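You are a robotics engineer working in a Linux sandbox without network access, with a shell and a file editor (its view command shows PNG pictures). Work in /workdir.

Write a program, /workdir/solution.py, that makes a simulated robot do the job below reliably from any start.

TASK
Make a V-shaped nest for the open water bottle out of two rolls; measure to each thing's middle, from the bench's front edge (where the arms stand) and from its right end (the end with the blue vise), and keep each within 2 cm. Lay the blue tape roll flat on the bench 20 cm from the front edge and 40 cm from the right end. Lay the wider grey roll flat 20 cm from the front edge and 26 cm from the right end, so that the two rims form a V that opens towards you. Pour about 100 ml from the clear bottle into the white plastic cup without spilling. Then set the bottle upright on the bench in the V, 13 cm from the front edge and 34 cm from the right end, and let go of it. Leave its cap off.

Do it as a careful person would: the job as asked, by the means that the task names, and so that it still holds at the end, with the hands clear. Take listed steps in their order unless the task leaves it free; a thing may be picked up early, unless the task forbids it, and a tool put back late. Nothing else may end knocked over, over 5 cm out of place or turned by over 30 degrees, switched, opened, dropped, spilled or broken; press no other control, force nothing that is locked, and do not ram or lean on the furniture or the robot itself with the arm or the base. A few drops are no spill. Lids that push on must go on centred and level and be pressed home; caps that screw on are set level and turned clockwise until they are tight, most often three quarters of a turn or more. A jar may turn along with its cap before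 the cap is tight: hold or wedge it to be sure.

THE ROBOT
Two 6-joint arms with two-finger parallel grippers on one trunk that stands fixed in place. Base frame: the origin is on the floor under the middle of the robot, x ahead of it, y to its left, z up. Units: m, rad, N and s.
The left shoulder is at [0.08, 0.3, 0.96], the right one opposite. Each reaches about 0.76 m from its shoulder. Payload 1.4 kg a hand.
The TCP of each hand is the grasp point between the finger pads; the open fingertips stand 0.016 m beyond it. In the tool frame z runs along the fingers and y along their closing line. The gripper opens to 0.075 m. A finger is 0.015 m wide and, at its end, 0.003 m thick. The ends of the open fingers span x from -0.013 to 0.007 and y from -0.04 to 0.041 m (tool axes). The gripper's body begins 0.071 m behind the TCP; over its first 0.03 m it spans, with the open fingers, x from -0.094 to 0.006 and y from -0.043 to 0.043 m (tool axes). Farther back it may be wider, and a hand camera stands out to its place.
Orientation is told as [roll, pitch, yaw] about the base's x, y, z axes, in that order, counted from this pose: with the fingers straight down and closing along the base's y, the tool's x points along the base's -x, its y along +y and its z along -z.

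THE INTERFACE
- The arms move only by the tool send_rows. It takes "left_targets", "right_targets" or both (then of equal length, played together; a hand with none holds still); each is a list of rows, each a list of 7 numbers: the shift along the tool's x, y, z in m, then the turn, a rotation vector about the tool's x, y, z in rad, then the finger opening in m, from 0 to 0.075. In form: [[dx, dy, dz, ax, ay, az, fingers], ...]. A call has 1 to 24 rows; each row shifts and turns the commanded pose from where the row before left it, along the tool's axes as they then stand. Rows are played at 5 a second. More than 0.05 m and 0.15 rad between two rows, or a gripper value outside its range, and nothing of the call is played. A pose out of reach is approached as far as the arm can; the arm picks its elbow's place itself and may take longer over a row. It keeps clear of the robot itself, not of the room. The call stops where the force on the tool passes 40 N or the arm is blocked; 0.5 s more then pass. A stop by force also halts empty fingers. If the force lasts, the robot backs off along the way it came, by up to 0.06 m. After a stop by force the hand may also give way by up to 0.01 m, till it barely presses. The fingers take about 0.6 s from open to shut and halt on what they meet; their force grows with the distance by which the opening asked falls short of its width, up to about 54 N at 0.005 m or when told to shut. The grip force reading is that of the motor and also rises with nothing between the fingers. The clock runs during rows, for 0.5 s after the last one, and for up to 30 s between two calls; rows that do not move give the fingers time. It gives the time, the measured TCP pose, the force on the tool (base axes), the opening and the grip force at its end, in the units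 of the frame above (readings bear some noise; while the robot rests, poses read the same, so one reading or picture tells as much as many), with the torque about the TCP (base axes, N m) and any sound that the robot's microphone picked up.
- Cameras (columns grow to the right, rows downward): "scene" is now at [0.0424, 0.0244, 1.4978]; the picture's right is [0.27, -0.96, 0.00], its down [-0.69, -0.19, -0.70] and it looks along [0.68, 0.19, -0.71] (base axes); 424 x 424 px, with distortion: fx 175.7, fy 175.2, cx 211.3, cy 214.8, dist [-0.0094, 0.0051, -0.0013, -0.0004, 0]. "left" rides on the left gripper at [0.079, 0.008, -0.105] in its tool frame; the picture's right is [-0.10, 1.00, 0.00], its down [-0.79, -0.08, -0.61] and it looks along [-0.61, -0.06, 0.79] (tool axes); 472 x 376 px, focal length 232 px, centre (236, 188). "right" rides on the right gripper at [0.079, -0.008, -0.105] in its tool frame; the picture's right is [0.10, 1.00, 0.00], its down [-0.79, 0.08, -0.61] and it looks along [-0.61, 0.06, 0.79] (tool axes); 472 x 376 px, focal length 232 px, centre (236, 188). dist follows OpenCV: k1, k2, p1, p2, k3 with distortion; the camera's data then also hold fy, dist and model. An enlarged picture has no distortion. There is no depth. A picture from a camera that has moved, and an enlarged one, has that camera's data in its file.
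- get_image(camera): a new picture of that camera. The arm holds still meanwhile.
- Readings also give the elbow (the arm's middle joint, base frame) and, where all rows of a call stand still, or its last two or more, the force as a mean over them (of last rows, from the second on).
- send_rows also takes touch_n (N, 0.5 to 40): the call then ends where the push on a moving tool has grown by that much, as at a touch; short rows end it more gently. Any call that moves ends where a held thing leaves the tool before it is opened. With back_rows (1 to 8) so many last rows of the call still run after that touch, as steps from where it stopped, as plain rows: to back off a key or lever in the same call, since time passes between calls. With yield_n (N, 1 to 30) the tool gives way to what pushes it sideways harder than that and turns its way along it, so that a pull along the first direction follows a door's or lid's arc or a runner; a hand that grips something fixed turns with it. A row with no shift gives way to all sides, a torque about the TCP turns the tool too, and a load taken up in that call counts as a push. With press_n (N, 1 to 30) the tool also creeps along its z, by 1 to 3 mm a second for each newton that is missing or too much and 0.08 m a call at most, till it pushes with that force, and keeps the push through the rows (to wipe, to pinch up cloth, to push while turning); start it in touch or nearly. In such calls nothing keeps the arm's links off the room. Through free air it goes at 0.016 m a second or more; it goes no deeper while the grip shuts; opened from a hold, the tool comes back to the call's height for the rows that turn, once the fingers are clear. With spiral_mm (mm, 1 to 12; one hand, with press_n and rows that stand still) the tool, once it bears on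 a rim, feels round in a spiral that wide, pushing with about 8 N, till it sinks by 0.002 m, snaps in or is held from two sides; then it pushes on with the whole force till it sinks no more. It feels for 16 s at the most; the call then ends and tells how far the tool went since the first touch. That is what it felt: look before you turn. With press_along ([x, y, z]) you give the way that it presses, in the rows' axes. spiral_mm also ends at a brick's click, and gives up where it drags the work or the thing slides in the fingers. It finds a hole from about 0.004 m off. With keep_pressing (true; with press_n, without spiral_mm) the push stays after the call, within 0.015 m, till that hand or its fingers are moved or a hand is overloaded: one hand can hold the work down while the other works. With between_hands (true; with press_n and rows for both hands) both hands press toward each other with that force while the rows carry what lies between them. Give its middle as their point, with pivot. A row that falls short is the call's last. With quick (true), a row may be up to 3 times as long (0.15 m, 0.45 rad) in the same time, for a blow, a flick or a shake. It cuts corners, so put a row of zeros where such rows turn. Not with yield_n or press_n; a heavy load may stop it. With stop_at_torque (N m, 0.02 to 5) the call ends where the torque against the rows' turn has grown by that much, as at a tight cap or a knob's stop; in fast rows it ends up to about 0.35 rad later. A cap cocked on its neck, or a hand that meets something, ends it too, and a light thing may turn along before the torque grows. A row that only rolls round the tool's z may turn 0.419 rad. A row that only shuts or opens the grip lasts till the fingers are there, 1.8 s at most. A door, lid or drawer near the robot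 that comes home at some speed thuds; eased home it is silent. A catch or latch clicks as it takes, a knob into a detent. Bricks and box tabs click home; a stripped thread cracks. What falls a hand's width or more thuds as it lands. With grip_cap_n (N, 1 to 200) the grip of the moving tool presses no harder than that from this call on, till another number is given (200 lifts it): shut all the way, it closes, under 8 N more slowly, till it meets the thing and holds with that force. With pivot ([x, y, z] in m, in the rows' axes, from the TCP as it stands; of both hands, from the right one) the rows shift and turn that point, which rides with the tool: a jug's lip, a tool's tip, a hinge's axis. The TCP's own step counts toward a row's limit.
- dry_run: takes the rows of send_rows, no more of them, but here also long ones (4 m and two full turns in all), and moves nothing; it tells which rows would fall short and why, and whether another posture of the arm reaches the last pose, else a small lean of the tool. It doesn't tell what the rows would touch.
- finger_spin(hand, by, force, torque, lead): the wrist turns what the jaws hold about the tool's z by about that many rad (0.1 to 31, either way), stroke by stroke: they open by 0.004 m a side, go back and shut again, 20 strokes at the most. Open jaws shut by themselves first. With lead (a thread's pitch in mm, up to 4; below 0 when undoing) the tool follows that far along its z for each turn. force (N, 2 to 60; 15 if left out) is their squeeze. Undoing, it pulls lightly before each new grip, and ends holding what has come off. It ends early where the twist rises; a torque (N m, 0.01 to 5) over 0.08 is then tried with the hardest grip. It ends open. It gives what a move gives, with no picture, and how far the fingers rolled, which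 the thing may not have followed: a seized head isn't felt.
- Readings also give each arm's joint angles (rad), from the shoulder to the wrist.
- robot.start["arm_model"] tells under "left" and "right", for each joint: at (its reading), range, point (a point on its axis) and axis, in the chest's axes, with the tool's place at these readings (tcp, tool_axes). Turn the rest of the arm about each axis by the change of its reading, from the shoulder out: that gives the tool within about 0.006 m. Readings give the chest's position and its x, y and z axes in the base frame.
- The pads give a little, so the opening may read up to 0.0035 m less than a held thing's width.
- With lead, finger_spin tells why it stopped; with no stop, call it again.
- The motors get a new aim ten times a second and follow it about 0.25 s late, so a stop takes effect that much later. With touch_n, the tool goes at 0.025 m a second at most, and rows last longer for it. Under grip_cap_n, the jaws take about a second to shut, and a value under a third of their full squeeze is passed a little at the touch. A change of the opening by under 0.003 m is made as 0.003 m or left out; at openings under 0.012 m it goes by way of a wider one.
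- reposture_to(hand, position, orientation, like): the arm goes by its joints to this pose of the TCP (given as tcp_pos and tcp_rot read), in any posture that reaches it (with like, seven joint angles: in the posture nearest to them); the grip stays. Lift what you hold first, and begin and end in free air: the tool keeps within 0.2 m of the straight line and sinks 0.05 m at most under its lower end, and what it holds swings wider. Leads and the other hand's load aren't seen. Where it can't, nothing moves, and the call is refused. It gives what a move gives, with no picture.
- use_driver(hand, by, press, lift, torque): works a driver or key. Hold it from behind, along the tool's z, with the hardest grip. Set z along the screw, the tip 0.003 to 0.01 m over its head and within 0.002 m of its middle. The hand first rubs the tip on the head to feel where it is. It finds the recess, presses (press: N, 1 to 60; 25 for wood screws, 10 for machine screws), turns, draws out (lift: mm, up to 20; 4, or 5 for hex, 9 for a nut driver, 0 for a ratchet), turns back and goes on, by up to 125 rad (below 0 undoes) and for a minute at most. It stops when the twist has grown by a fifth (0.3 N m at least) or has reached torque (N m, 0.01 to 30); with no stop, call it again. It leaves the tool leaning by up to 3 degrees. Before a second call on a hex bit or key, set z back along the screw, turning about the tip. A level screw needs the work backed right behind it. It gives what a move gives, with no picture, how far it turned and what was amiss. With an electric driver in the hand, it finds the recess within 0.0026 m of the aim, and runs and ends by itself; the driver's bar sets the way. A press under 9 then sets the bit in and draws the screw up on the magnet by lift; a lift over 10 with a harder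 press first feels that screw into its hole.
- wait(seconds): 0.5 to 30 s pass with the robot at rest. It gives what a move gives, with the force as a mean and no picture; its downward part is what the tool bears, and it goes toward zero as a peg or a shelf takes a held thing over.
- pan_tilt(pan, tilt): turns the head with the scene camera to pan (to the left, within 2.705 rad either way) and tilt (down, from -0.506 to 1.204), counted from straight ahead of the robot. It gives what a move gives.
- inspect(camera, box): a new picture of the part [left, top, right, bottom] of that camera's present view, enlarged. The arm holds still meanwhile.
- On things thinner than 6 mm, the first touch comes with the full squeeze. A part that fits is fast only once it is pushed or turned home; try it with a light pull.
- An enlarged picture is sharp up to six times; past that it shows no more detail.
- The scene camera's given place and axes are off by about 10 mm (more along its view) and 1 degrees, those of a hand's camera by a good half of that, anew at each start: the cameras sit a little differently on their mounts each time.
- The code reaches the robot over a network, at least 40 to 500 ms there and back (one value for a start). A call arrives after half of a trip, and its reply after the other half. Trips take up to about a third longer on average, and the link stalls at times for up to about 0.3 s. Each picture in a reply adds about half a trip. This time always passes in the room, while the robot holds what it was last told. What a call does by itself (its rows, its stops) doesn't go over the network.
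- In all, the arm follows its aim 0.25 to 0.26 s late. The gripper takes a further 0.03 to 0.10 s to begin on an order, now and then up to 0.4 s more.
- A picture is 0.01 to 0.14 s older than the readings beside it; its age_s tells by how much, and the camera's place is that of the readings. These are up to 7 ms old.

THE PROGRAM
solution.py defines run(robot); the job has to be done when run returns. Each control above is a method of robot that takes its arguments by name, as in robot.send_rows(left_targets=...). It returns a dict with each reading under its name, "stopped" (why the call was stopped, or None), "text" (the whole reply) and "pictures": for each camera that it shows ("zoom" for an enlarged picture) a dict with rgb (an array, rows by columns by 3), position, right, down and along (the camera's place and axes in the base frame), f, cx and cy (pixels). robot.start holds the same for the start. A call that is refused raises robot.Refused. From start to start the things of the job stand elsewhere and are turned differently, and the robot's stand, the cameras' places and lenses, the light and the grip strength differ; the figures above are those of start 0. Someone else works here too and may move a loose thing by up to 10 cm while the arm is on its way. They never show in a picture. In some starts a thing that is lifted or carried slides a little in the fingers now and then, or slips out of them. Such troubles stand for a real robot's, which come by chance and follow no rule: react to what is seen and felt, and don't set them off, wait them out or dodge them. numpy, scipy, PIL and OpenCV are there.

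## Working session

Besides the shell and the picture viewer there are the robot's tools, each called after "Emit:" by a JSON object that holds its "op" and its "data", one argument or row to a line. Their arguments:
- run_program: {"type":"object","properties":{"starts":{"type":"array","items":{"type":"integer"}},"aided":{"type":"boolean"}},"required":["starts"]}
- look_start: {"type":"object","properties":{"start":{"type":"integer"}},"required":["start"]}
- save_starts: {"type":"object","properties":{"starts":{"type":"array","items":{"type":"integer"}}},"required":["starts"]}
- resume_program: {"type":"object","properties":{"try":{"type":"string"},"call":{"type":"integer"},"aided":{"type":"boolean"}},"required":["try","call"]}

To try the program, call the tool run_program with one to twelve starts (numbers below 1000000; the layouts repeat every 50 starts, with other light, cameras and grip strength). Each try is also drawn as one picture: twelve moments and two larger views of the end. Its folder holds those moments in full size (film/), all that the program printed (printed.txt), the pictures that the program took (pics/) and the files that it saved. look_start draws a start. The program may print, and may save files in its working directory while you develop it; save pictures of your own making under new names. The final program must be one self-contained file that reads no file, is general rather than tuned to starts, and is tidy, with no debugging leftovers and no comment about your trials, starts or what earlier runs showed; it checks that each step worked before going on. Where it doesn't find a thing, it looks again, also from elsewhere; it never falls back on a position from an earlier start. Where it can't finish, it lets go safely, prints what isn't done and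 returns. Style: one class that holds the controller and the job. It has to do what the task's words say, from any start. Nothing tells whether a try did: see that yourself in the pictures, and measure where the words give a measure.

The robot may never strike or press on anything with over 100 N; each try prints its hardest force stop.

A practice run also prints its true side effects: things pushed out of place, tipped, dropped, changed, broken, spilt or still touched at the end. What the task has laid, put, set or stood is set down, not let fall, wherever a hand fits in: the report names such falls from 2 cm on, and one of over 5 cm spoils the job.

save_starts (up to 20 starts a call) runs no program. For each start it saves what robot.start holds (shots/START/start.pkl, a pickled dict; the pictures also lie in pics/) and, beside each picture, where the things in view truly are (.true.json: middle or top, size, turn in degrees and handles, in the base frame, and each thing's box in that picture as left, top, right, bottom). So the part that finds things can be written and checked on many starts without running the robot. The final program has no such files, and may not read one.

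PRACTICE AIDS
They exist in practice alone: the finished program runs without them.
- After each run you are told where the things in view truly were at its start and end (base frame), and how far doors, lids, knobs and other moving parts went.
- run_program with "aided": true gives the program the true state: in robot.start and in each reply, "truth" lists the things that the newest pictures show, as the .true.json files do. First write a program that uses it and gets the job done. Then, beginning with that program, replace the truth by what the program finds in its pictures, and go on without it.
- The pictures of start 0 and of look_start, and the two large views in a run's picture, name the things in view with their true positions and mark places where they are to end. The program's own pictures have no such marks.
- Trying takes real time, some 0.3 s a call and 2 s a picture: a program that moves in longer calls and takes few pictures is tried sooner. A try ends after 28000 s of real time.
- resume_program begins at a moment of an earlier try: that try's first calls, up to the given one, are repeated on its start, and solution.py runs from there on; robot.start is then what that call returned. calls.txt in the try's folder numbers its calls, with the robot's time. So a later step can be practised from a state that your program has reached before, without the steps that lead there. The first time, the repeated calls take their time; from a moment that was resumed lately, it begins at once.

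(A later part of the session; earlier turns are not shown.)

View /workdir/pics/a.png

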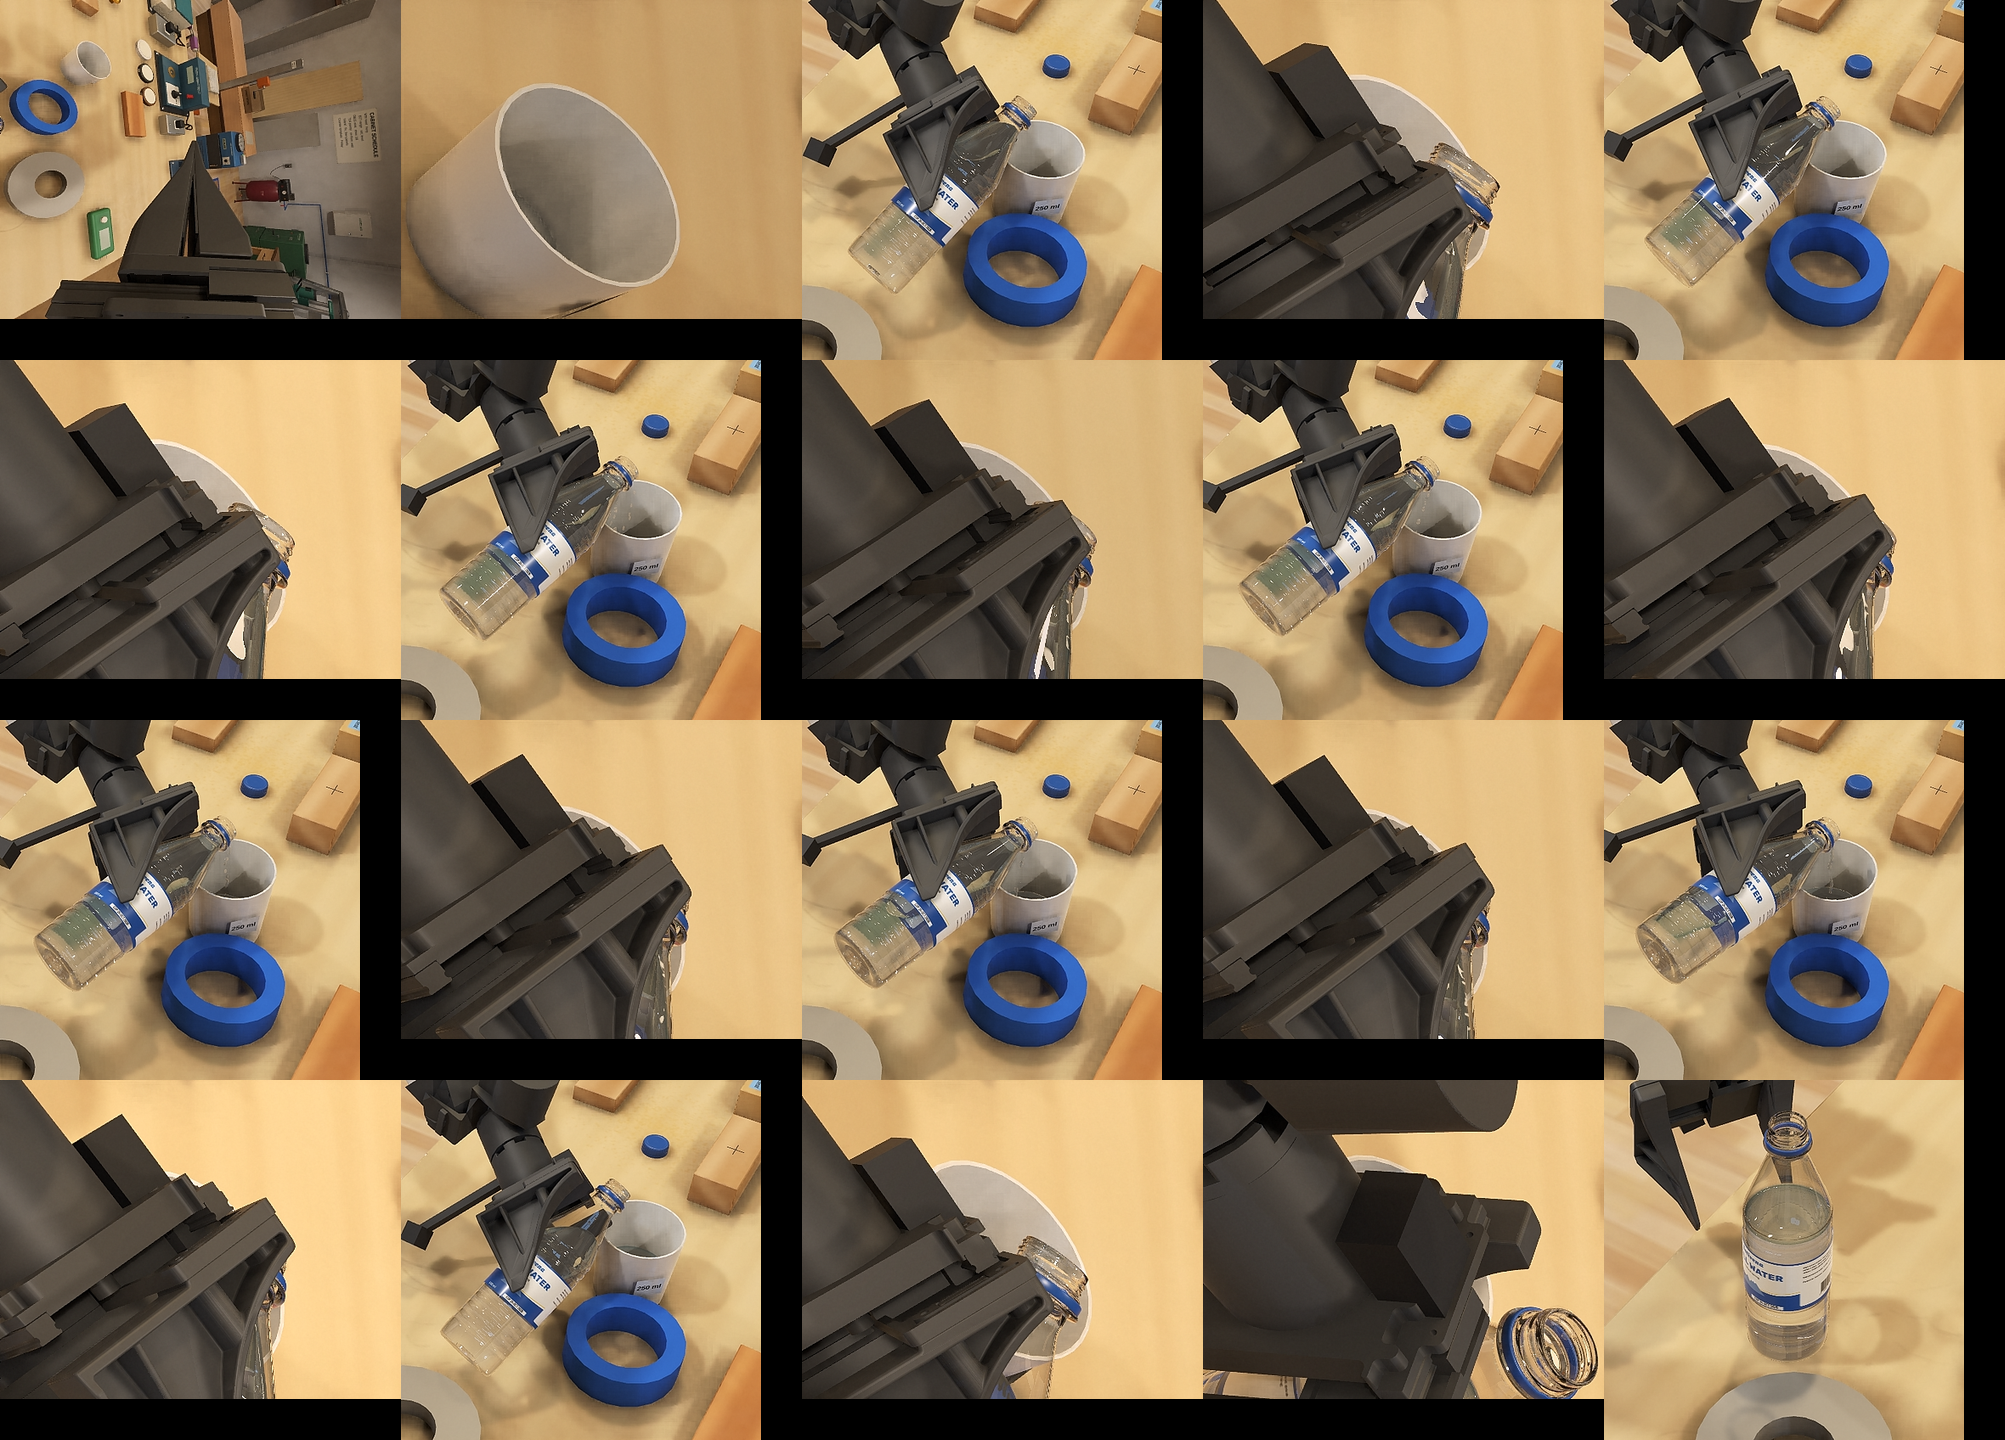

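```bash
cd /workdir; echo ------; cat dev/kin.py; echo ------; cat dev/base.py; echo ------; cat dev/ov.py; echo -----; cat dev/mont.py
```

```text
------
import numpy as np
from scipy.spatial.transform import Rotation as Ro
BASE={'left':np.array([0.06,0.3,0.96]),'right':np.array([0.06,-0.3,0.96])}
LO=np.array([-2.58,-1.536,0.035,-1.536,-1.536,-2.059]);HI=np.array([2.58,2.059,3.054,1.536,1.536,2.059])
def Rz(a): c,s=np.cos(a),np.sin(a); return np.array([[c,-s,0],[s,c,0],[0,0,1]])
def Ry(a): c,s=np.cos(a),np.sin(a); return np.array([[c,0,s],[0,1,0],[-s,0,c]])
def Rx(a): c,s=np.cos(a),np.sin(a); return np.array([[1,0,0],[0,c,-s],[0,s,c]])
FWD=np.array([[0,0,1.],[0,1,0],[-1,0,0]])
def fk(h,q,pts=False):
    R=Rz(q[0]); p=BASE[h]+R@[0.02,0,0]; P=[p]
    R=R@Ry(q[1]); p=p+R@[0,0,0.264]; P.append(p)
    R=R@Ry(q[2]-np.pi/2); p=p+R@[0.245,0,0.06]; P.append(p)
    R=R@Ry(q[3]); p=p+R@[0.074,0,0]; P.append(p)
    R=R@Rz(q[4])@Rx(q[5]); p=p+R@[0.1663,0,-0.044]; P.append(p)
    return (p,R@FWD,P) if pts else (p,R@FWD)
def ik(h,p,R):
    W=p-0.044*R[:,0]-0.1663*R[:,2]-BASE[h]
    a=np.arctan2(W[1],W[0]); M=Rz(-a)@R@FWD.T; z=M[:,0]
    b=np.arcsin(np.clip(z[1],-1,1)); t=np.arctan2(-z[2],z[0])
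    N=Rz(-b)@Ry(-t)@M; roll=np.arctan2(N[2,1],N[1,1])
    r=np.hypot(W[0],W[1])-0.02-0.074*np.cos(t); zz=W[2]+0.074*np.sin(t)
    l1,l2,off=0.264,np.hypot(0.245,0.06),np.arctan2(0.06,0.245)
    c=(r*r+zz*zz-l1*l1-l2*l2)/(2*l1*l2)
    if abs(c)>1: return None
    e=np.arccos(c); s=np.arctan2(r,zz)-np.arctan2(l2*np.sin(e),l1+l2*np.cos(e))
    el=e+off
    return np.array([a,s,el,t-s-el+np.pi/2,b,roll])
def margin(q): return -1 if q is None else min((q-LO).min(),(HI-q).min())
def qread(h,j):
    j=np.array(j); sg=-1 if h=='left' else 1
    return np.array([sg*j[0],j[1],j[3],j[4],-sg*(j[5]-np.pi/2),sg*j[6]])
------
import numpy as np, pickle, time
from scipy.spatial.transform import Rotation as Ro
np.set_printoptions(precision=4,suppress=True,linewidth=160)
DOWN=np.diag([-1.,1,-1])
def rpy2R(r): return Ro.from_euler('xyz',r).as_matrix()@DOWN
def ori(yaw,pitch,roll=0):
    # pitch: 0 fingers down, pi/2 fingers horizontal along heading yaw
    return (Ro.from_euler('z',yaw)*Ro.from_euler('y',-pitch)).as_matrix()@DOWN@Ro.from_euler('z',roll).as_matrix()
class Base:
    def __init__(s,robot):
        s.r=robot; s.last=robot.start; s.log=[]
        s.cmd={h:s.pose(h) for h in('left','right')}
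        s.w={h:0.075 for h in('left','right')}
    def pose(s,h): return np.array(s.last[h+'_tcp_pos']),rpy2R(s.last[h+'_tcp_rot'])
    def rows(s,h,p,R,w,n):
        p0,R0=s.cmd[h]; rv=Ro.from_matrix(R0.T@R).as_rotvec()/n; out=[]; Rc=R0
        for i in range(n):
            out.append([*map(float,Rc.T@(p-p0)/n),*map(float,rv),float(w)]); Rc=Rc@Ro.from_rotvec(rv).as_matrix()
        return out
    def move(s,goals,step=0.03,turn=0.1,hold=0,**kw):
        n=1
        for h,g in goals.items():
            p0,R0=s.cmd[h]
            n=max(n,int(np.ceil(np.linalg.norm(np.array(g[0])-p0)/step)),int(np.ceil(Ro.from_matrix(R0.T@g[1]).magnitude()/turn)))
        rows={}
        for h,g in goals.items():
            if len(g)>2: s.w[h]=g[2]
            rows[h]=s.rows(h,np.array(g[0]),g[1],s.w[h],n)+[[0,0,0,0,0,0,s.w[h]]]*hold
        for i in range(0,n+hold,24):
            s.last=s.r.send_rows(**{h+'_targets':v[i:i+24] for h,v in rows.items()},**kw)
            if s.last['stopped']: print('STOP',s.last['stopped']); break
        for h,g in goals.items():
            s.cmd[h]=(np.array(g[0],float),g[1]) if not s.last['stopped'] else s.pose(h)
            p,R=s.pose(h)
            print('%.1f'%s.last['clock'],h,'goal',np.array(g[0]),'err',p-g[0],np.degrees(Ro.from_matrix(R@g[1].T).as_rotvec()).round(1),'F',s.last[h+'_force'],'w',s.last[h+'_gripper_width'],s.last[h+'_finger_force'],list(s.last['pictures']))
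        return s.last
    def snap(s,cam,tag='',box=None):
        r=s.r.get_image(camera=cam) if box is None else s.r.inspect(camera=cam,box=box)
        s.log.append(dict(tag=tag,cam=cam,box=box,reply=r,state={k:v for k,v in s.last.items() if k not in('pictures','text')}))
        return r
    def save(s): pickle.dump(s.log,open('log.pkl','wb'))
    def jmove(s,goals,dq=0.09,hold=1,**kw):
        qs={}
        for h,g in goals.items():
            q0=ik(h,*s.cmd[h]); q1=ik(h,np.array(g[0],float),g[1])
            assert margin(q1)>0.0,(h,g,q1)
            qs[h]=(q0,q1)
            if len(g)>2: s.w[h]=g[2]
        n=max(1,*[int(np.ceil(np.abs(b-a).sum()/1.6/dq)) for a,b in qs.values()],*[int(np.ceil(np.abs(b-a).max()/dq*1.3)) for a,b in qs.values()])
        while True:
            rows={}
            for h,(a,b) in qs.items():
                P=[fk(h,a+(b-a)*i/n) for i in range(n+1)]
                rows[h]=[[*map(float,R0.T@(p1-p0)),*map(float,Ro.from_matrix(R0.T@R1).as_rotvec()),s.w[h]] for (p0,R0),(p1,R1) in zip(P,P[1:])]+[[0,0,0,0,0,0,s.w[h]]]*hold
            A=np.concatenate(list(rows.values()))
            if np.linalg.norm(A[:,:3],axis=1).max()<0.04 and np.linalg.norm(A[:,3:6],axis=1).max()<0.13: break
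            n+=1
        for i in range(0,n+hold,24):
            s.last=s.r.send_rows(**{h+'_targets':v[i:i+24] for h,v in rows.items()},**kw)
            if s.last['stopped']: print('STOP',s.last['stopped']); break
        for h,g in goals.items():
            s.cmd[h]=(np.array(g[0],float),g[1]) if not s.last['stopped'] else s.pose(h)
            p,R=s.pose(h)
            print('%.1f'%s.last['clock'],h,'goal',np.array(g[0]),'err',p-g[0],np.degrees(Ro.from_matrix(R@g[1].T).as_rotvec()).round(1),'F',s.last[h+'_force'],'w',s.last[h+'_gripper_width'],s.last[h+'_finger_force'])
        return s.last
def cyl(h,az,r,z,pitch,dyaw=0,roll=0):
    az=np.radians(az)
    return (BASE[h]*[1,1,0]+[r*np.cos(az),r*np.sin(az),z],ori(az+np.radians(dyaw),np.radians(pitch),np.radians(roll)))
------
import sys; sys.path.insert(0,'/workdir/dev')
from mont import *; import pickle,json,numpy as np,cv2
from kin import *
def truth(s):
    T={}
    for c in ['scene','left','right']:
        for t in json.load(open(f'/workdir/shots/{s%50}/pics/000_{c}.true.json'))['things']: T[t['name']]=t
    d=T['main bench right drawer']['centre']
    return dict(tape=np.array(T["painter's tape roll"]['centre'][:2]),grey=np.array(T['edge banding roll']['centre'][:2]),bottle=np.array(T['water bottle']['centre'][:2]),cup=np.array(T['empty mixing cup']['centre'][:2]),corner=np.array([d[0]-0.179,d[1]-0.273]))
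def cam(p): return np.array(p['position']),np.array([p['right'],p['down'],p['along']]).T
def proj(p,X,pose=None):
    o,R=pose or cam(p); c=(X-o)@R
    return np.c_[p['f']*c[:,0]/c[:,2]+p['cx'],p['f']*c[:,1]/c[:,2]+p['cy']],c[:,2]
def circ(c,r,z,n=60):
    a=np.linspace(0,2*np.pi,n); return np.c_[c[0]+r*np.cos(a),c[1]+r*np.sin(a),np.full(n,z)]
def curves(T):
    x,y=T['corner']; t=np.linspace(0,1,60)
    return [circ(T['tape'],.056,.896),circ(T['tape'],.038,.896),circ(T['grey'],.07,.882),circ(T['grey'],.028,.882),circ(T['cup'],.041,.945),circ(T['bottle'],.032,.87),circ(T['bottle'],.013,1.073),np.c_[x+0*t,y+t*1.2,.86+0*t],np.c_[x+t*.9,y+0*t,.86+0*t]]
def draw(p,C,pose=None,k=2,flip=True):
    im=cv2.resize(p['rgb'],None,fx=k,fy=k,interpolation=cv2.INTER_CUBIC)
    for X in C:
        uv,z=proj(p,X,pose)
        for u in uv[z>0.03]:
            if abs(u).max()<3000: cv2.circle(im,(int(round((u[0]+.5)*k-.5)),int(round((u[1]+.5)*k-.5))),1,(255,0,0),-1)
    return np.ascontiguousarray(im[::-1,::-1]) if flip else im
if __name__=='__main__':
    out=[]
    for s in [0,3,4]:
        L=pickle.load(open(f'runs/006_start{s}/log.pkl','rb'))
        for i in [0,1,8,9]:
            l=L[i]; out.append(draw(l['reply']['pictures'][l['cam']],curves(truth(s)),k=1))
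    mont(out,'pics/a.png',4)
-----
import sys
from PIL import Image, ImageDraw
def mont(files,out,cols=4,scale=1.0):
    ims=[Image.open(f).convert('RGB') if isinstance(f,str) else Image.fromarray(f) for f in files]
    ims=[m.resize((int(m.width*scale),int(m.height*scale)),Image.LANCZOS) if scale!=1 else m for m in ims]
    w=max(m.width for m in ims);h=max(m.height for m in ims)
    W=Image.new('RGB',(w*min(cols,len(ims)),h*((len(ims)+cols-1)//cols)))
    for i,m in enumerate(ims):
        if isinstance(files[i],str): ImageDraw.Draw(m).text((3,3),files[i].split('/')[-1][:-4],fill=(255,0,0),font_size=14)
        W.paste(m,((i%cols)*w,(i//cols)*h))
    W.save(out)
if __name__=='__main__': mont(sys.argv[3:],sys.argv[1],int(sys.argv[2]))
```

```bash
cd /workdir; cat dev/ba.py; echo ------; cat dev/ba2.py; echo ------; cat dev/ba3.py; echo -----; cat dev/p2.py; echo ----; cat dev/p3.py; echo -----; cat dev/p4.py; ls runs shots | head -80
```

```text
from ov import *
from base import rpy2R
from scipy.optimize import least_squares
from scipy import sparse
import scipy.sparse.linalg as sla
np.set_printoptions(precision=4,suppress=True,linewidth=180)
def gmask(rgb):
    g=cv2.GaussianBlur(rgb,(0,0),1).max(2)<95
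    g[:140]=0
    g=cv2.morphologyEx(g.astype(np.uint8),cv2.MORPH_OPEN,np.ones((5,5)))
    n,lab=cv2.connectedComponents(g)
    m=lab==np.bincount(lab[300:,150:320][g[300:,150:320]>0]).argmax()
    m[290:,60:420]=1
    return cv2.dilate(m.astype(np.uint8),np.ones((13,13)))==0
def load(run):
    V=[]
    for l in pickle.load(open(run+'/log.pkl','rb')):
        if l['box'] is not None or l['cam']=='scene': continue
        h=l['cam'];p=l['reply']['pictures'][h];st=l['state']
        V.append(dict(h=h,p=p,q=qread(h,st[h+'_joint angles']),tcp=np.array(st[h+'_tcp_pos']),Rt=rpy2R(st[h+'_tcp_rot']),tag=l['tag']))
    return V
def tracks(V):
    sift=cv2.SIFT_create(contrastThreshold=0.02)
    for v in V:
        g=cv2.cvtColor(v['p']['rgb'],cv2.COLOR_RGB2GRAY)
        k,d=sift.detectAndCompute(g,gmask(v['p']['rgb']).astype(np.uint8))
        v['uv']=np.array([a.pt for a in k])-0.25; v['d']=np.sqrt(d/d.sum(1,keepdims=True))
    par={}
    def find(a):
        while par.setdefault(a,a)!=a: a=par[a]
        return a
    K=np.array([[232,0,236],[0,232,188],[0,0,1.]])
    for i in range(len(V)):
        for j in range(i):
            S=V[i]['d']@V[j]['d'].T; D=np.sqrt(np.maximum(2-2*S,0)); o=np.argsort(D,1)[:,:2]; ii=np.arange(len(D))
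            ok=(D[ii,o[:,0]]<0.75*D[ii,o[:,1]])&(D.argmin(0)[o[:,0]]==ii)
            a,b=ii[ok],o[ok,0]
            if len(a)<15: continue
            E,m=cv2.findEssentialMat(V[i]['uv'][a],V[j]['uv'][b],K,cv2.RANSAC,0.999,1.0)
            m=m.ravel()>0
            if m.sum()<15: continue
            for x,y in zip(a[m],b[m]): par[find((i,x))]=find((j,y))
    G={}
    for k in list(par): G.setdefault(find(k),[]).append(k)
    T=[g for g in G.values() if len({i for i,_ in g})==len(g) and len(g)>=3]
    return T
def rays(v,uv):
    p=v['p']; d=np.c_[(uv[:,0]-p['cx'])/p['f'],(uv[:,1]-p['cy'])/p['f'],np.ones(len(uv))]; return d
def fit(V,T,posef,x0,sig,extra=None,iters=25,verbose=True):
    vi=np.array([i for g in T for i,_ in g]); ti=np.array([t for t,g in enumerate(T) for _ in g])
    uv=np.array([V[i]['uv'][k] for g in T for i,k in g]); first=np.array([np.where(ti==t)[0][0] for t in range(len(T))])
    d=(uv-[236,188])/232
    x=x0.copy(); O,R=posef(x)
    A=O[vi[first]].copy(); B=R[vi[first]].copy(); Y=np.c_[d[first],np.full(len(T),0.8)]
    def res(O,R,Y):
        w=np.einsum('nij,nj->ni',B,np.c_[Y[:,:2],np.ones(len(Y))])[ti]+Y[ti,2:]*(A[ti]-O[vi])
        c=np.einsum('nji,nj->ni',R[vi],w); return (c[:,:2]/c[:,2:]-d)*232
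    for it in range(iters):
        O,R=posef(x); r=res(O,R,Y)
        Jx=np.stack([(res(*posef(x+e),Y)-r)/1e-6 for e in np.eye(len(x))*1e-6],2)
        Jy=np.stack([(res(O,R,Y+e)-r)/1e-6 for e in np.eye(3)*1e-6],2)
        sc=max(0.7,20*0.6**it); w=1/(1+(r**2).sum(1)/sc**2)/(0.5*sc)**2
        H=np.einsum('n,nai,naj->ij',w,Jx,Jx,optimize=True)+np.diag(1/sig**2); g=np.einsum('n,nai,na->i',w,Jx,r)+(x-x0)/sig**2
        if extra:
            e0=extra(x,it); Je=np.stack([(extra(x+e,None)-e0)/1e-6 for e in np.eye(len(x))*1e-6],1); we=1/(1+e0**2/4); H+=Je.T@(Je*we[:,None]); g+=Je.T@(e0*we)
        Hy=np.zeros((len(T),3,3)); np.add.at(Hy,ti,np.einsum('n,nai,naj->nij',w,Jy,Jy)); Hy+=np.eye(3)*0.1
        gy=np.zeros((len(T),3)); np.add.at(gy,ti,np.einsum('n,nai,na->ni',w,Jy,r))
        C=np.zeros((len(T),len(x),3)); np.add.at(C,ti,np.einsum('n,nai,naj->nij',w,Jx,Jy))
        Hi=np.linalg.inv(Hy); CH=C@Hi
        Hs=H-np.einsum('nij,nkj->ik',CH,C,optimize=True)
        dx=-np.linalg.solve(Hs,g-np.einsum('nij,nj->i',CH,gy))
        Y-=np.einsum('nij,nj->ni',Hi,gy+np.einsum('nij,i->nj',C,dx)); x+=dx
    e=np.linalg.norm(res(*posef(x),Y),axis=1)
    if verbose: print('obs',len(e),'median',np.median(e).round(3),'<1px',(e<1).mean().round(3))
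    return x,np.linalg.inv(Hs)
def rot(v): return cv2.Rodrigues(np.asarray(v,float))[0]
if __name__=='__main__':
  for s in [0,3,4]:
    V=load(f'runs/006_start{s}'); T=tracks(V); print(s,len(T))
    def free(x):
        x=x.reshape(-1,6); return np.array([cam(v['p'])[0]+a[:3] for v,a in zip(V,x)]),np.array([rot(a[3:])@cam(v['p'])[1] for v,a in zip(V,x)])
    x,_=fit(V,T,free,np.zeros(6*len(V)),np.tile([.01]*3+[.06]*3,len(V)))
    def model(x,joints=True):
        O=[];Rr=[]
        for v in V:
            a=x[:12] if v['h']=='left' else x[12:24]
            p0,R0=fk(v['h'],v['q']); p1,R1=fk(v['h'],v['q']+a[:6]); o,R=cam(v['p'])
            O.append(p1+R1@(R0.T@(o-p0)+a[6:9])); Rr.append(R1@rot(a[9:12])@R0.T@R)
        return np.array(O),np.array(Rr)
    x,C=fit(V,T,model,np.zeros(24),np.tile([1e-5]*6+[.01]*3+[.06]*3,2)); print(x.reshape(2,-1))
    x,C=fit(V,T,model,np.zeros(24),np.tile([.04]*6+[.01]*3+[.03]*3,2)); print(x.reshape(2,-1)); print(np.sqrt(np.diag(C)).reshape(2,-1))
    pickle.dump((V,T),open(f'dev/tr{s}.pkl','wb'))
------
from ba import *
from scipy.ndimage import map_coordinates
def edgepts(v,pose,C,L):
    p=v['p']; im=cv2.GaussianBlur(p['rgb'].astype(np.float32),(0,0),0.7); m=gmask(p['rgb']); out=[]
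    for X in C:
        Xm=(X[1:]+X[:-1])/2; X=X[:-1] ; 
        uv,z=proj(p,X,pose); u2,_=proj(p,X+(np.gradient(X,axis=0))*0.01,pose); t=u2-uv; n=np.c_[-t[:,1],t[:,0]]; n/=np.linalg.norm(n,axis=1)[:,None]
        ok=(z>0.05)&(uv[:,0]>5)&(uv[:,0]<466)&(uv[:,1]>5)&(uv[:,1]<370)
        ok[ok]=m[uv[ok,1].astype(int),uv[ok,0].astype(int)]
        if not ok.any(): continue
        s=np.arange(-L,L+.01,.25); P=uv[ok,None]+n[ok,None]*s[None,:,None]
        I=np.stack([map_coordinates(im[...,c],[P[...,1],P[...,0]],order=1,mode='nearest') for c in range(3)],-1)
        G=np.linalg.norm(I[:,4:]-I[:,:-4],axis=2); s=s[2:-2]; k=(G*np.exp(-s**2/2/L**2)).argmax(1); i=np.arange(len(k))
        good=(G[i,k]>8)&(k>0)&(k<len(s)-1)
        out.append(np.c_[X[ok],uv[ok]+n[ok]*s[k][:,None],n[ok]][good])
    return np.concatenate(out) if out else np.zeros((0,7))
def anchors(V,Tr,posef):
    C=curves(Tr); C=C[:5]+C[7:]; st={}
    def extra(x,it):
        O,R=posef(x)
        if it is not None:
            st['L']=max(2.5,14*0.8**it); st['E']=[edgepts(v,(O[i],R[i]),C,st['L']) for i,v in enumerate(V)]
        return np.concatenate([((proj(v['p'],E[:,:3],(O[i],R[i]))[0]-E[:,3:5])*E[:,5:]).sum(1) for i,(v,E) in enumerate(zip(V,st['E']))])/(st['L']*0.15)
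    return extra
if __name__=='__main__':
  out=[]
  for s in [0,3,4]:
    V,T=pickle.load(open(f'dev/tr{s}.pkl','rb')); Tr=truth(s)
    def model(x):
        O=[];Rr=[]
        for v in V:
            a=x[:15] if v['h']=='left' else x[15:]
            p0,R0=fk(v['h'],v['q']); p1,R1=fk(v['h'],v['q']+a[:6]); o,R=cam(v['p'])
            O.append(p1+R1@(R0.T@(o-p0)+a[6:9])+a[12:]); Rr.append(R1@rot(a[9:12])@R0.T@R)
        return np.array(O),np.array(Rr)
    sg=np.tile([.04]*6+[.007]*3+[.01]*3+[.003]*3,2)
    x,C=fit(V,T,model,np.zeros(30),sg)
    x,C=fit(V,T,lambda y:model(x+y),np.zeros(30),sg,extra=anchors(V,Tr,lambda y:model(x+y)))[0]+x,0; print(x.reshape(2,-1))
    O,R=model(x)
    def free(x):
        x=x.reshape(-1,6); return O+x[:,:3],np.array([rot(a[3:])@r for r,a in zip(R,x)])
    y,_=fit(V,T,free,np.zeros(6*len(V)),np.tile([.005]*3+[.01]*3,len(V)),extra=anchors(V,Tr,free),iters=16)
    O2,R2=free(y)
    for h in ['left','right']:
      for i,v in enumerate(V):
        if v['h']!=h: continue
        o,Rr=cam(v['p']); D=R2[i]@Rr.T; tcp=O2[i]+D@(v['tcp']-o)
        print(h[0],v['q'].round(2),'dTCP',((tcp-v['tcp'])*1e3).round(1),'tool',(v['Rt'].T@(tcp-v['tcp'])*1e3).round(1),'rot tool',np.degrees(v['Rt'].T@cv2.Rodrigues(D)[0].ravel()).round(2),'vs model',(y.reshape(-1,6)[i,:3]*1e3).round(1),np.degrees(y.reshape(-1,6)[i,3:]).round(2))
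    pickle.dump((V,O2,R2),open(f'dev/true{s}.pkl','wb'))
    for i in [0,1,8,9]: out.append(draw(V[i]['p'],curves(Tr),(O2[i],R2[i]),k=1))
  mont(out,'pics/a.png',4)
------
from ba2 import *
for s in [0,3,4]:
    V,T=pickle.load(open(f'dev/tr{s}.pkl','rb')); Tr=truth(s)
    def model(x):
        O=[];Rr=[]
        for v in V:
            a=x[:18] if v['h']=='left' else x[18:]
            p0,R0=fk(v['h'],v['q']); _,R1=fk(v['h'],v['q']+a[:6]); p1,_=fk(v['h'],v['q']+a[12:18]); o,R=cam(v['p'])
            O.append(p1+R1@(R0.T@(o-p0)+a[6:9])); Rr.append(R1@rot(a[9:12])@R0.T@R)
        return np.array(O),np.array(Rr)
    for sp in [1e-5,0.02]:
        sg=np.tile([.04]*6+[.007]*3+[.01]*3+[sp]*6,2)
        x,C=fit(V,T,model,np.zeros(36),sg); print(s,sp); print(x.reshape(2,-1))
    sg=np.tile([.04]*6+[.007]*3+[.01]*3+[0.003]*6,2)
    x,C=fit(V,T,model,np.zeros(36),sg)
    x=fit(V,T,lambda y:model(x+y),np.zeros(36),sg,extra=anchors(V,Tr,lambda y:model(x+y)),iters=16)[0]+x; print(x.reshape(2,-1))
    O,R=model(x)
    def free(x):
        x=x.reshape(-1,6); return O+x[:,:3],np.array([rot(a[3:])@r for r,a in zip(R,x)])
    y,_=fit(V,T,free,np.zeros(6*len(V)),np.tile([.005]*3+[.01]*3,len(V)),extra=anchors(V,Tr,free),iters=16)
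    y=y.reshape(-1,6); print('free vs model mean',y.mean(0)*1e3,'std',y.std(0)*1e3)
    O2,R2=free(y)
    if s==4:
      for i,v in enumerate(V):
        if v['h']!='right': continue
        o,Rr=cam(v['p']); D=R2[i]@Rr.T; tcp=O2[i]+D@(v['tcp']-o)
        print(v['q'].round(2),'dTCP',((tcp-v['tcp'])*1e3).round(1),'tool',(v['Rt'].T@(tcp-v['tcp'])*1e3).round(1),'rot tool',np.degrees(v['Rt'].T@cv2.Rodrigues(D)[0].ravel()).round(2))
    pickle.dump((V,O2,R2,x),open(f'dev/true{s}.pkl','wb'))
-----
def run(robot):
    b=Base(robot)
    L,R='left','right'
    b.move({h:(b.cmd[h][0]+[-0.06,0,0.06],ori(0,0)) for h in(L,R)})
    b.jmove({L:cyl(L,0,0.24,1.1,30),R:cyl(R,0,0.24,1.1,30)})
    b.snap(L,'open');b.snap(R,'open')
    P=[((-25,0.30,1.17,37),(25,0.30,1.17,37)),
       ((-15,0.38,1.17,40),(15,0.40,1.17,42)),
       ((-35,0.30,1.2,42),(5,0.38,1.1,27)),
       ((-5,0.30,1.15,30,-20),(20,0.42,1.07,25,15)),
       ((-20,0.30,1.25,52),(30,0.30,1.25,52)),
       ((10,0.40,1.15,36,-30),(-10,0.40,1.15,36,35)),
       ((-10,0.36,1.2,45,0,40),(10,0.36,1.2,45,0,-40)),
       ((-10,0.36,1.2,45,0,-40),(10,0.36,1.2,45,0,40)),
       ((-15,0.38,1.17,40),(15,0.40,1.17,42)),
       ((-25,0.30,1.17,37),(25,0.30,1.17,37))]
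    for i,(l,r) in enumerate(P):
        try:
            b.jmove({L:(*cyl(L,*l),0.0 if i else 0.075),R:(*cyl(R,*r),0.0 if i else 0.075)})
        except AssertionError as e: print('skip',i,e); continue
        b.snap(L,str(i));b.snap(R,str(i))
    b.save()
----
def T(b,name):
    for t in b.tr:
        if name in t['name']: return np.array(t['centre'])
def zoomat(b,X,half,tag):
    p=b.r.start['pictures']['scene']; c=(np.array(X)-p['position'])@np.array([p['right'],p['down'],p['along']]).T
    u,v=p['f']*c[0]/c[2]+p['cx'],p['f']*c[1]/c[2]+p['cy']; k=p['f']*half/c[2]
    r=b.snap('scene',tag,[int(max(0,u-k)),int(max(0,v-k)),int(min(424,u+k)),int(min(424,v+k))])
    print(tag,[{k:v for k,v in t.items() if k not in('box','foot_top_z')} for t in r['truth'] if any(n in t['name'] for n in tag.split()[:1])])
def az(h,p): return np.arctan2(p[1]-BASE[h][1],p[0]-BASE[h][0])
def ring(b,h,name,goal,rad,z,pitch,side,opening,cap):
    c=T(b,name); pitch=np.radians(pitch)
    def pose(c):
        a=az(h,c); n=np.array([-np.sin(a),np.cos(a),0]); p=np.array([c[0],c[1],z])+side*rad*n
        return p,ori(a,pitch)
    p,R=pose(c); up=np.array([0,0,1.])
    b.jmove({h:(p-0.06*R[:,2]+0.05*up,R,opening)}); b.snap(h,name+' pre')
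    b.move({h:(p-0.01*R[:,2]+0.04*up,R)},step=0.02)
    b.move({h:(p,R)},step=0.01,hold=1); zoomat(b,p,0.12,name+' at')
    b.move({h:(p,R,0.0)},hold=6,grip_cap_n=cap); zoomat(b,p,0.12,name+' shut')
    b.move({h:(p+0.02*up,R)},step=0.007,hold=1); zoomat(b,p,0.12,name+' lift'); b.snap(h,name+' held')
    for g in goal:
        p,R=pose(g); b.move({h:(p+0.02*up,R)},step=0.015,hold=1)
    zoomat(b,p,0.12,name+' over')
    b.move({h:(p,R)},step=0.004,hold=1)
    b.move({h:(p,R,opening)},hold=4)
    b.move({h:(p-0.02*R[:,2]+0.05*up,R)},step=0.015); zoomat(b,p,0.12,name+' left')
    b.move({h:(p-0.08*R[:,2]+0.06*up,R)},step=0.03)
def run(robot):
    b=Base(robot); b.tr=robot.start['truth']
    L,R_='left','right'; up=np.array([0,0,1.])
    d=T(b,'right drawer'); cor=np.array([d[0]-0.179,d[1]-0.273,0])
    b.move({h:(b.cmd[h][0]+[-0.06,0,0.06],ori(0,0)) for h in(L,R_)})
    b.jmove({L:cyl(L,0,0.24,1.1,30),R_:cyl(R_,0,0.24,1.1,30)})
    c=T(b,'bottle'); p=np.array([c[0],c[1],0.945]); a=az(L,p); R=ori(a,np.radians(70)); f=np.array([np.cos(a),np.sin(a),0])
    b.jmove({L:(p-0.1*f+0.02*up,R)}); b.snap(L,'bottle pre')
    b.move({L:(p-0.06*f,R)},step=0.02,hold=1); b.snap(L,'bottle pre')
    b.move({L:(p,R)},step=0.01,hold=1); b.snap(L,'bottle at'); zoomat(b,p,0.15,'bottle at')
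    b.move({L:(p,R,0.0)},hold=6,grip_cap_n=30); zoomat(b,p,0.15,'bottle shut')
    b.move({L:(p+0.025*up,R)},step=0.007,hold=1); zoomat(b,p,0.15,'bottle lift'); b.snap(L,'bottle held')
    p=cor+[0.055,0.31,0.945]; a=az(L,p); R=ori(a,np.radians(70)); f=np.array([np.cos(a),np.sin(a),0])
    b.move({L:(p+0.025*up,R)},step=0.015,hold=1)
    b.move({L:(p,R)},step=0.004,hold=1); zoomat(b,p,0.15,'bottle down')
    b.move({L:(p,R,0.075)},hold=4)
    b.move({L:(p-0.08*f,R)},step=0.015); zoomat(b,p,0.15,'bottle left')
    b.move({L:(p-0.13*f+0.08*up,R)})
    ring(b,L,'cup',[cor+[0.28,0.52,0]],0.04,0.935,55,1,0.04,20)
    ring(b,L,'tape',[cor+[0.15,0.56,0],cor+[0.15,0.46,0],cor+[0.2,0.4,0]],0.047,0.883,45,1,0.045,40)
    b.jmove({L:cyl(L,0,0.3,1.05,30)})
    ring(b,R_,'edge',[cor+[0.2,0.26,0]],0.049,0.88,35,-1,0.07,200)
    b.jmove({R_:cyl(R_,0,0.3,1.05,30)})
    b.save()
-----
import pickle
SC=dict(position=np.array([0.884,-0.533,1.607]))
def az(h,p): return np.arctan2(p[1]-BASE[h][1],p[0]-BASE[h][0])
def box(p,X,half):
    c=(np.array(X)-p['position'])@np.array([p['right'],p['down'],p['along']]).T
    u,v=p['f']*c[0]/c[2]+p['cx'],p['f']*c[1]/c[2]+p['cy']; k=p['f']*half/c[2]; H,W=p['rgb'].shape[:2]
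    return [int(max(0,u-k)),int(max(0,v-k)),int(min(W,u+k)),int(min(H,v+k))]
def lookpose(h,X):
    rng=np.random.default_rng(0); best=(-9,None)
    for q in rng.uniform([-.2,-.3,.3,.3,-1.2,-1.95],[.9,.8,1.5,1.45,1.2,1.95],(20000,6)):
        p,R=fk(h,q)
        if p[2]<1.15 or p[1]>-0.02: continue
        o=p+R@[0.079,-0.008,-0.105]; d=X-o; c=np.array([[.1,1,0],[-.79,.08,-.61],[-.61,.06,.79]])@(R.T@d)
        if c[2]<0.1: continue
        u,v=236+232*c[0]/c[2],188+232*c[1]/c[2]
        if not(90<u<382 and 55<v<110): continue
        s=-d[2]/np.linalg.norm(d)
        if s>best[0]: best=(s,q,o)
    print('look',best,np.degrees(np.arcsin(best[0]))); return fk(h,best[1])
def run(robot):
    b=Base(robot); L,R_='left','right'; up=np.array([0,0,1.])
    b.w={L:0.075,R_:0.0}
    sc=b.snap('scene','all')['pictures']['scene']
    cup=np.array([0.707,0.172,0.945]); c=np.array([0.483,-0.028])
    p=np.array([c[0],c[1],0.945]); a=az(L,p); R=ori(a,np.radians(70)); f=np.array([np.cos(a),np.sin(a),0])
    b.jmove({L:(p-0.1*f+0.02*up,R)})
    b.move({L:(p-0.06*f,R)},step=0.02); b.move({L:(p+0.003*f,R)},step=0.01,hold=1)
    b.move({L:(p,R,0.0)},hold=6,grip_cap_n=40)
    b.move({L:(p+0.085*up,R)},step=0.01,hold=1)
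    b.jmove({R_:lookpose(R_,cup)})
    rp=b.snap(R_,'cup0')['pictures'][R_]
    b.snap(R_,'cup0',box(rp,cup-0.02*up,0.07))
    a=az(L,cup)-0.2; f=np.array([np.cos(a),np.sin(a),0]); d=np.array([-f[1],f[0],0]); k=np.cross(up,d)
    def pose(th):
        t=np.radians(th); Q=Ro.from_rotvec(k*t).as_matrix()
        lip=cup+d*np.interp(th,[0,45,60],[-0.09,-0.02,-0.012])+up*np.interp(th,[0,45,60,80,100],[0.19,0.09,0.06,0.045,0.045])
        return lip-Q@(up*0.128+d*0.011),Q@ori(a,np.radians(70))
    bias=np.zeros(3); rb=np.zeros(3)
    for th in [0,0,15,30,45,50,55,60,64,68,72,75,78,80,82,60,30,0]:
        p,R=pose(th); print('theta',th,margin(ik(L,p,R)))
        b.move({L:(p+bias,Ro.from_rotvec(rb).as_matrix()@R)},step=0.015,turn=0.04,hold=6 if th>=55 else 1)
        pm,Rm=b.pose(L); bias+=0.7*(p-pm); rb+=0.7*Ro.from_matrix(R@Rm.T).as_rotvec()
        ax=Rm@ori(0,np.radians(70)).T@up
        print('   tilt',np.degrees(np.arccos(ax[2])).round(1),[l for l in b.last['text'].split('\n') if 'sound' in l or 'hear' in l])
        if th>=60 or th==0:
            r=b.snap('scene','s%d'%th,box(sc,cup-0.07*d,0.17)); b.snap(R_,'cup%d'%th,box(rp,cup-0.02*up,0.07))
            print([t for t in r['truth'] if 'cup' in t['name'] or 'bottle' in t['name']])
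    p=np.array([0.545,-0.01,0.945]); a=az(L,p); R=ori(a,np.radians(70)); f=np.array([np.cos(a),np.sin(a),0])
    b.move({L:(p+0.08*up,R)},step=0.015); b.move({L:(p,R)},step=0.006,hold=1)
    b.move({L:(p,R,0.075)},hold=4); b.move({L:(p-0.09*f,R)},step=0.015)
    b.snap('scene','end',box(sc,p,0.13))
    b.save()
runs:
002_start1
005_start0
006_start0
006_start3
006_start4
007_start25
008_start25

shots:
0
1
10
11
12
13
14
15
16
17
18
19
2
20
21
22
23
24
25
26
27
28
29
3
30
31
32
33
34
35
36
37
38
39
4
40
41
42
43
44
45
46
47
48
49
5
6
7
8
9
```

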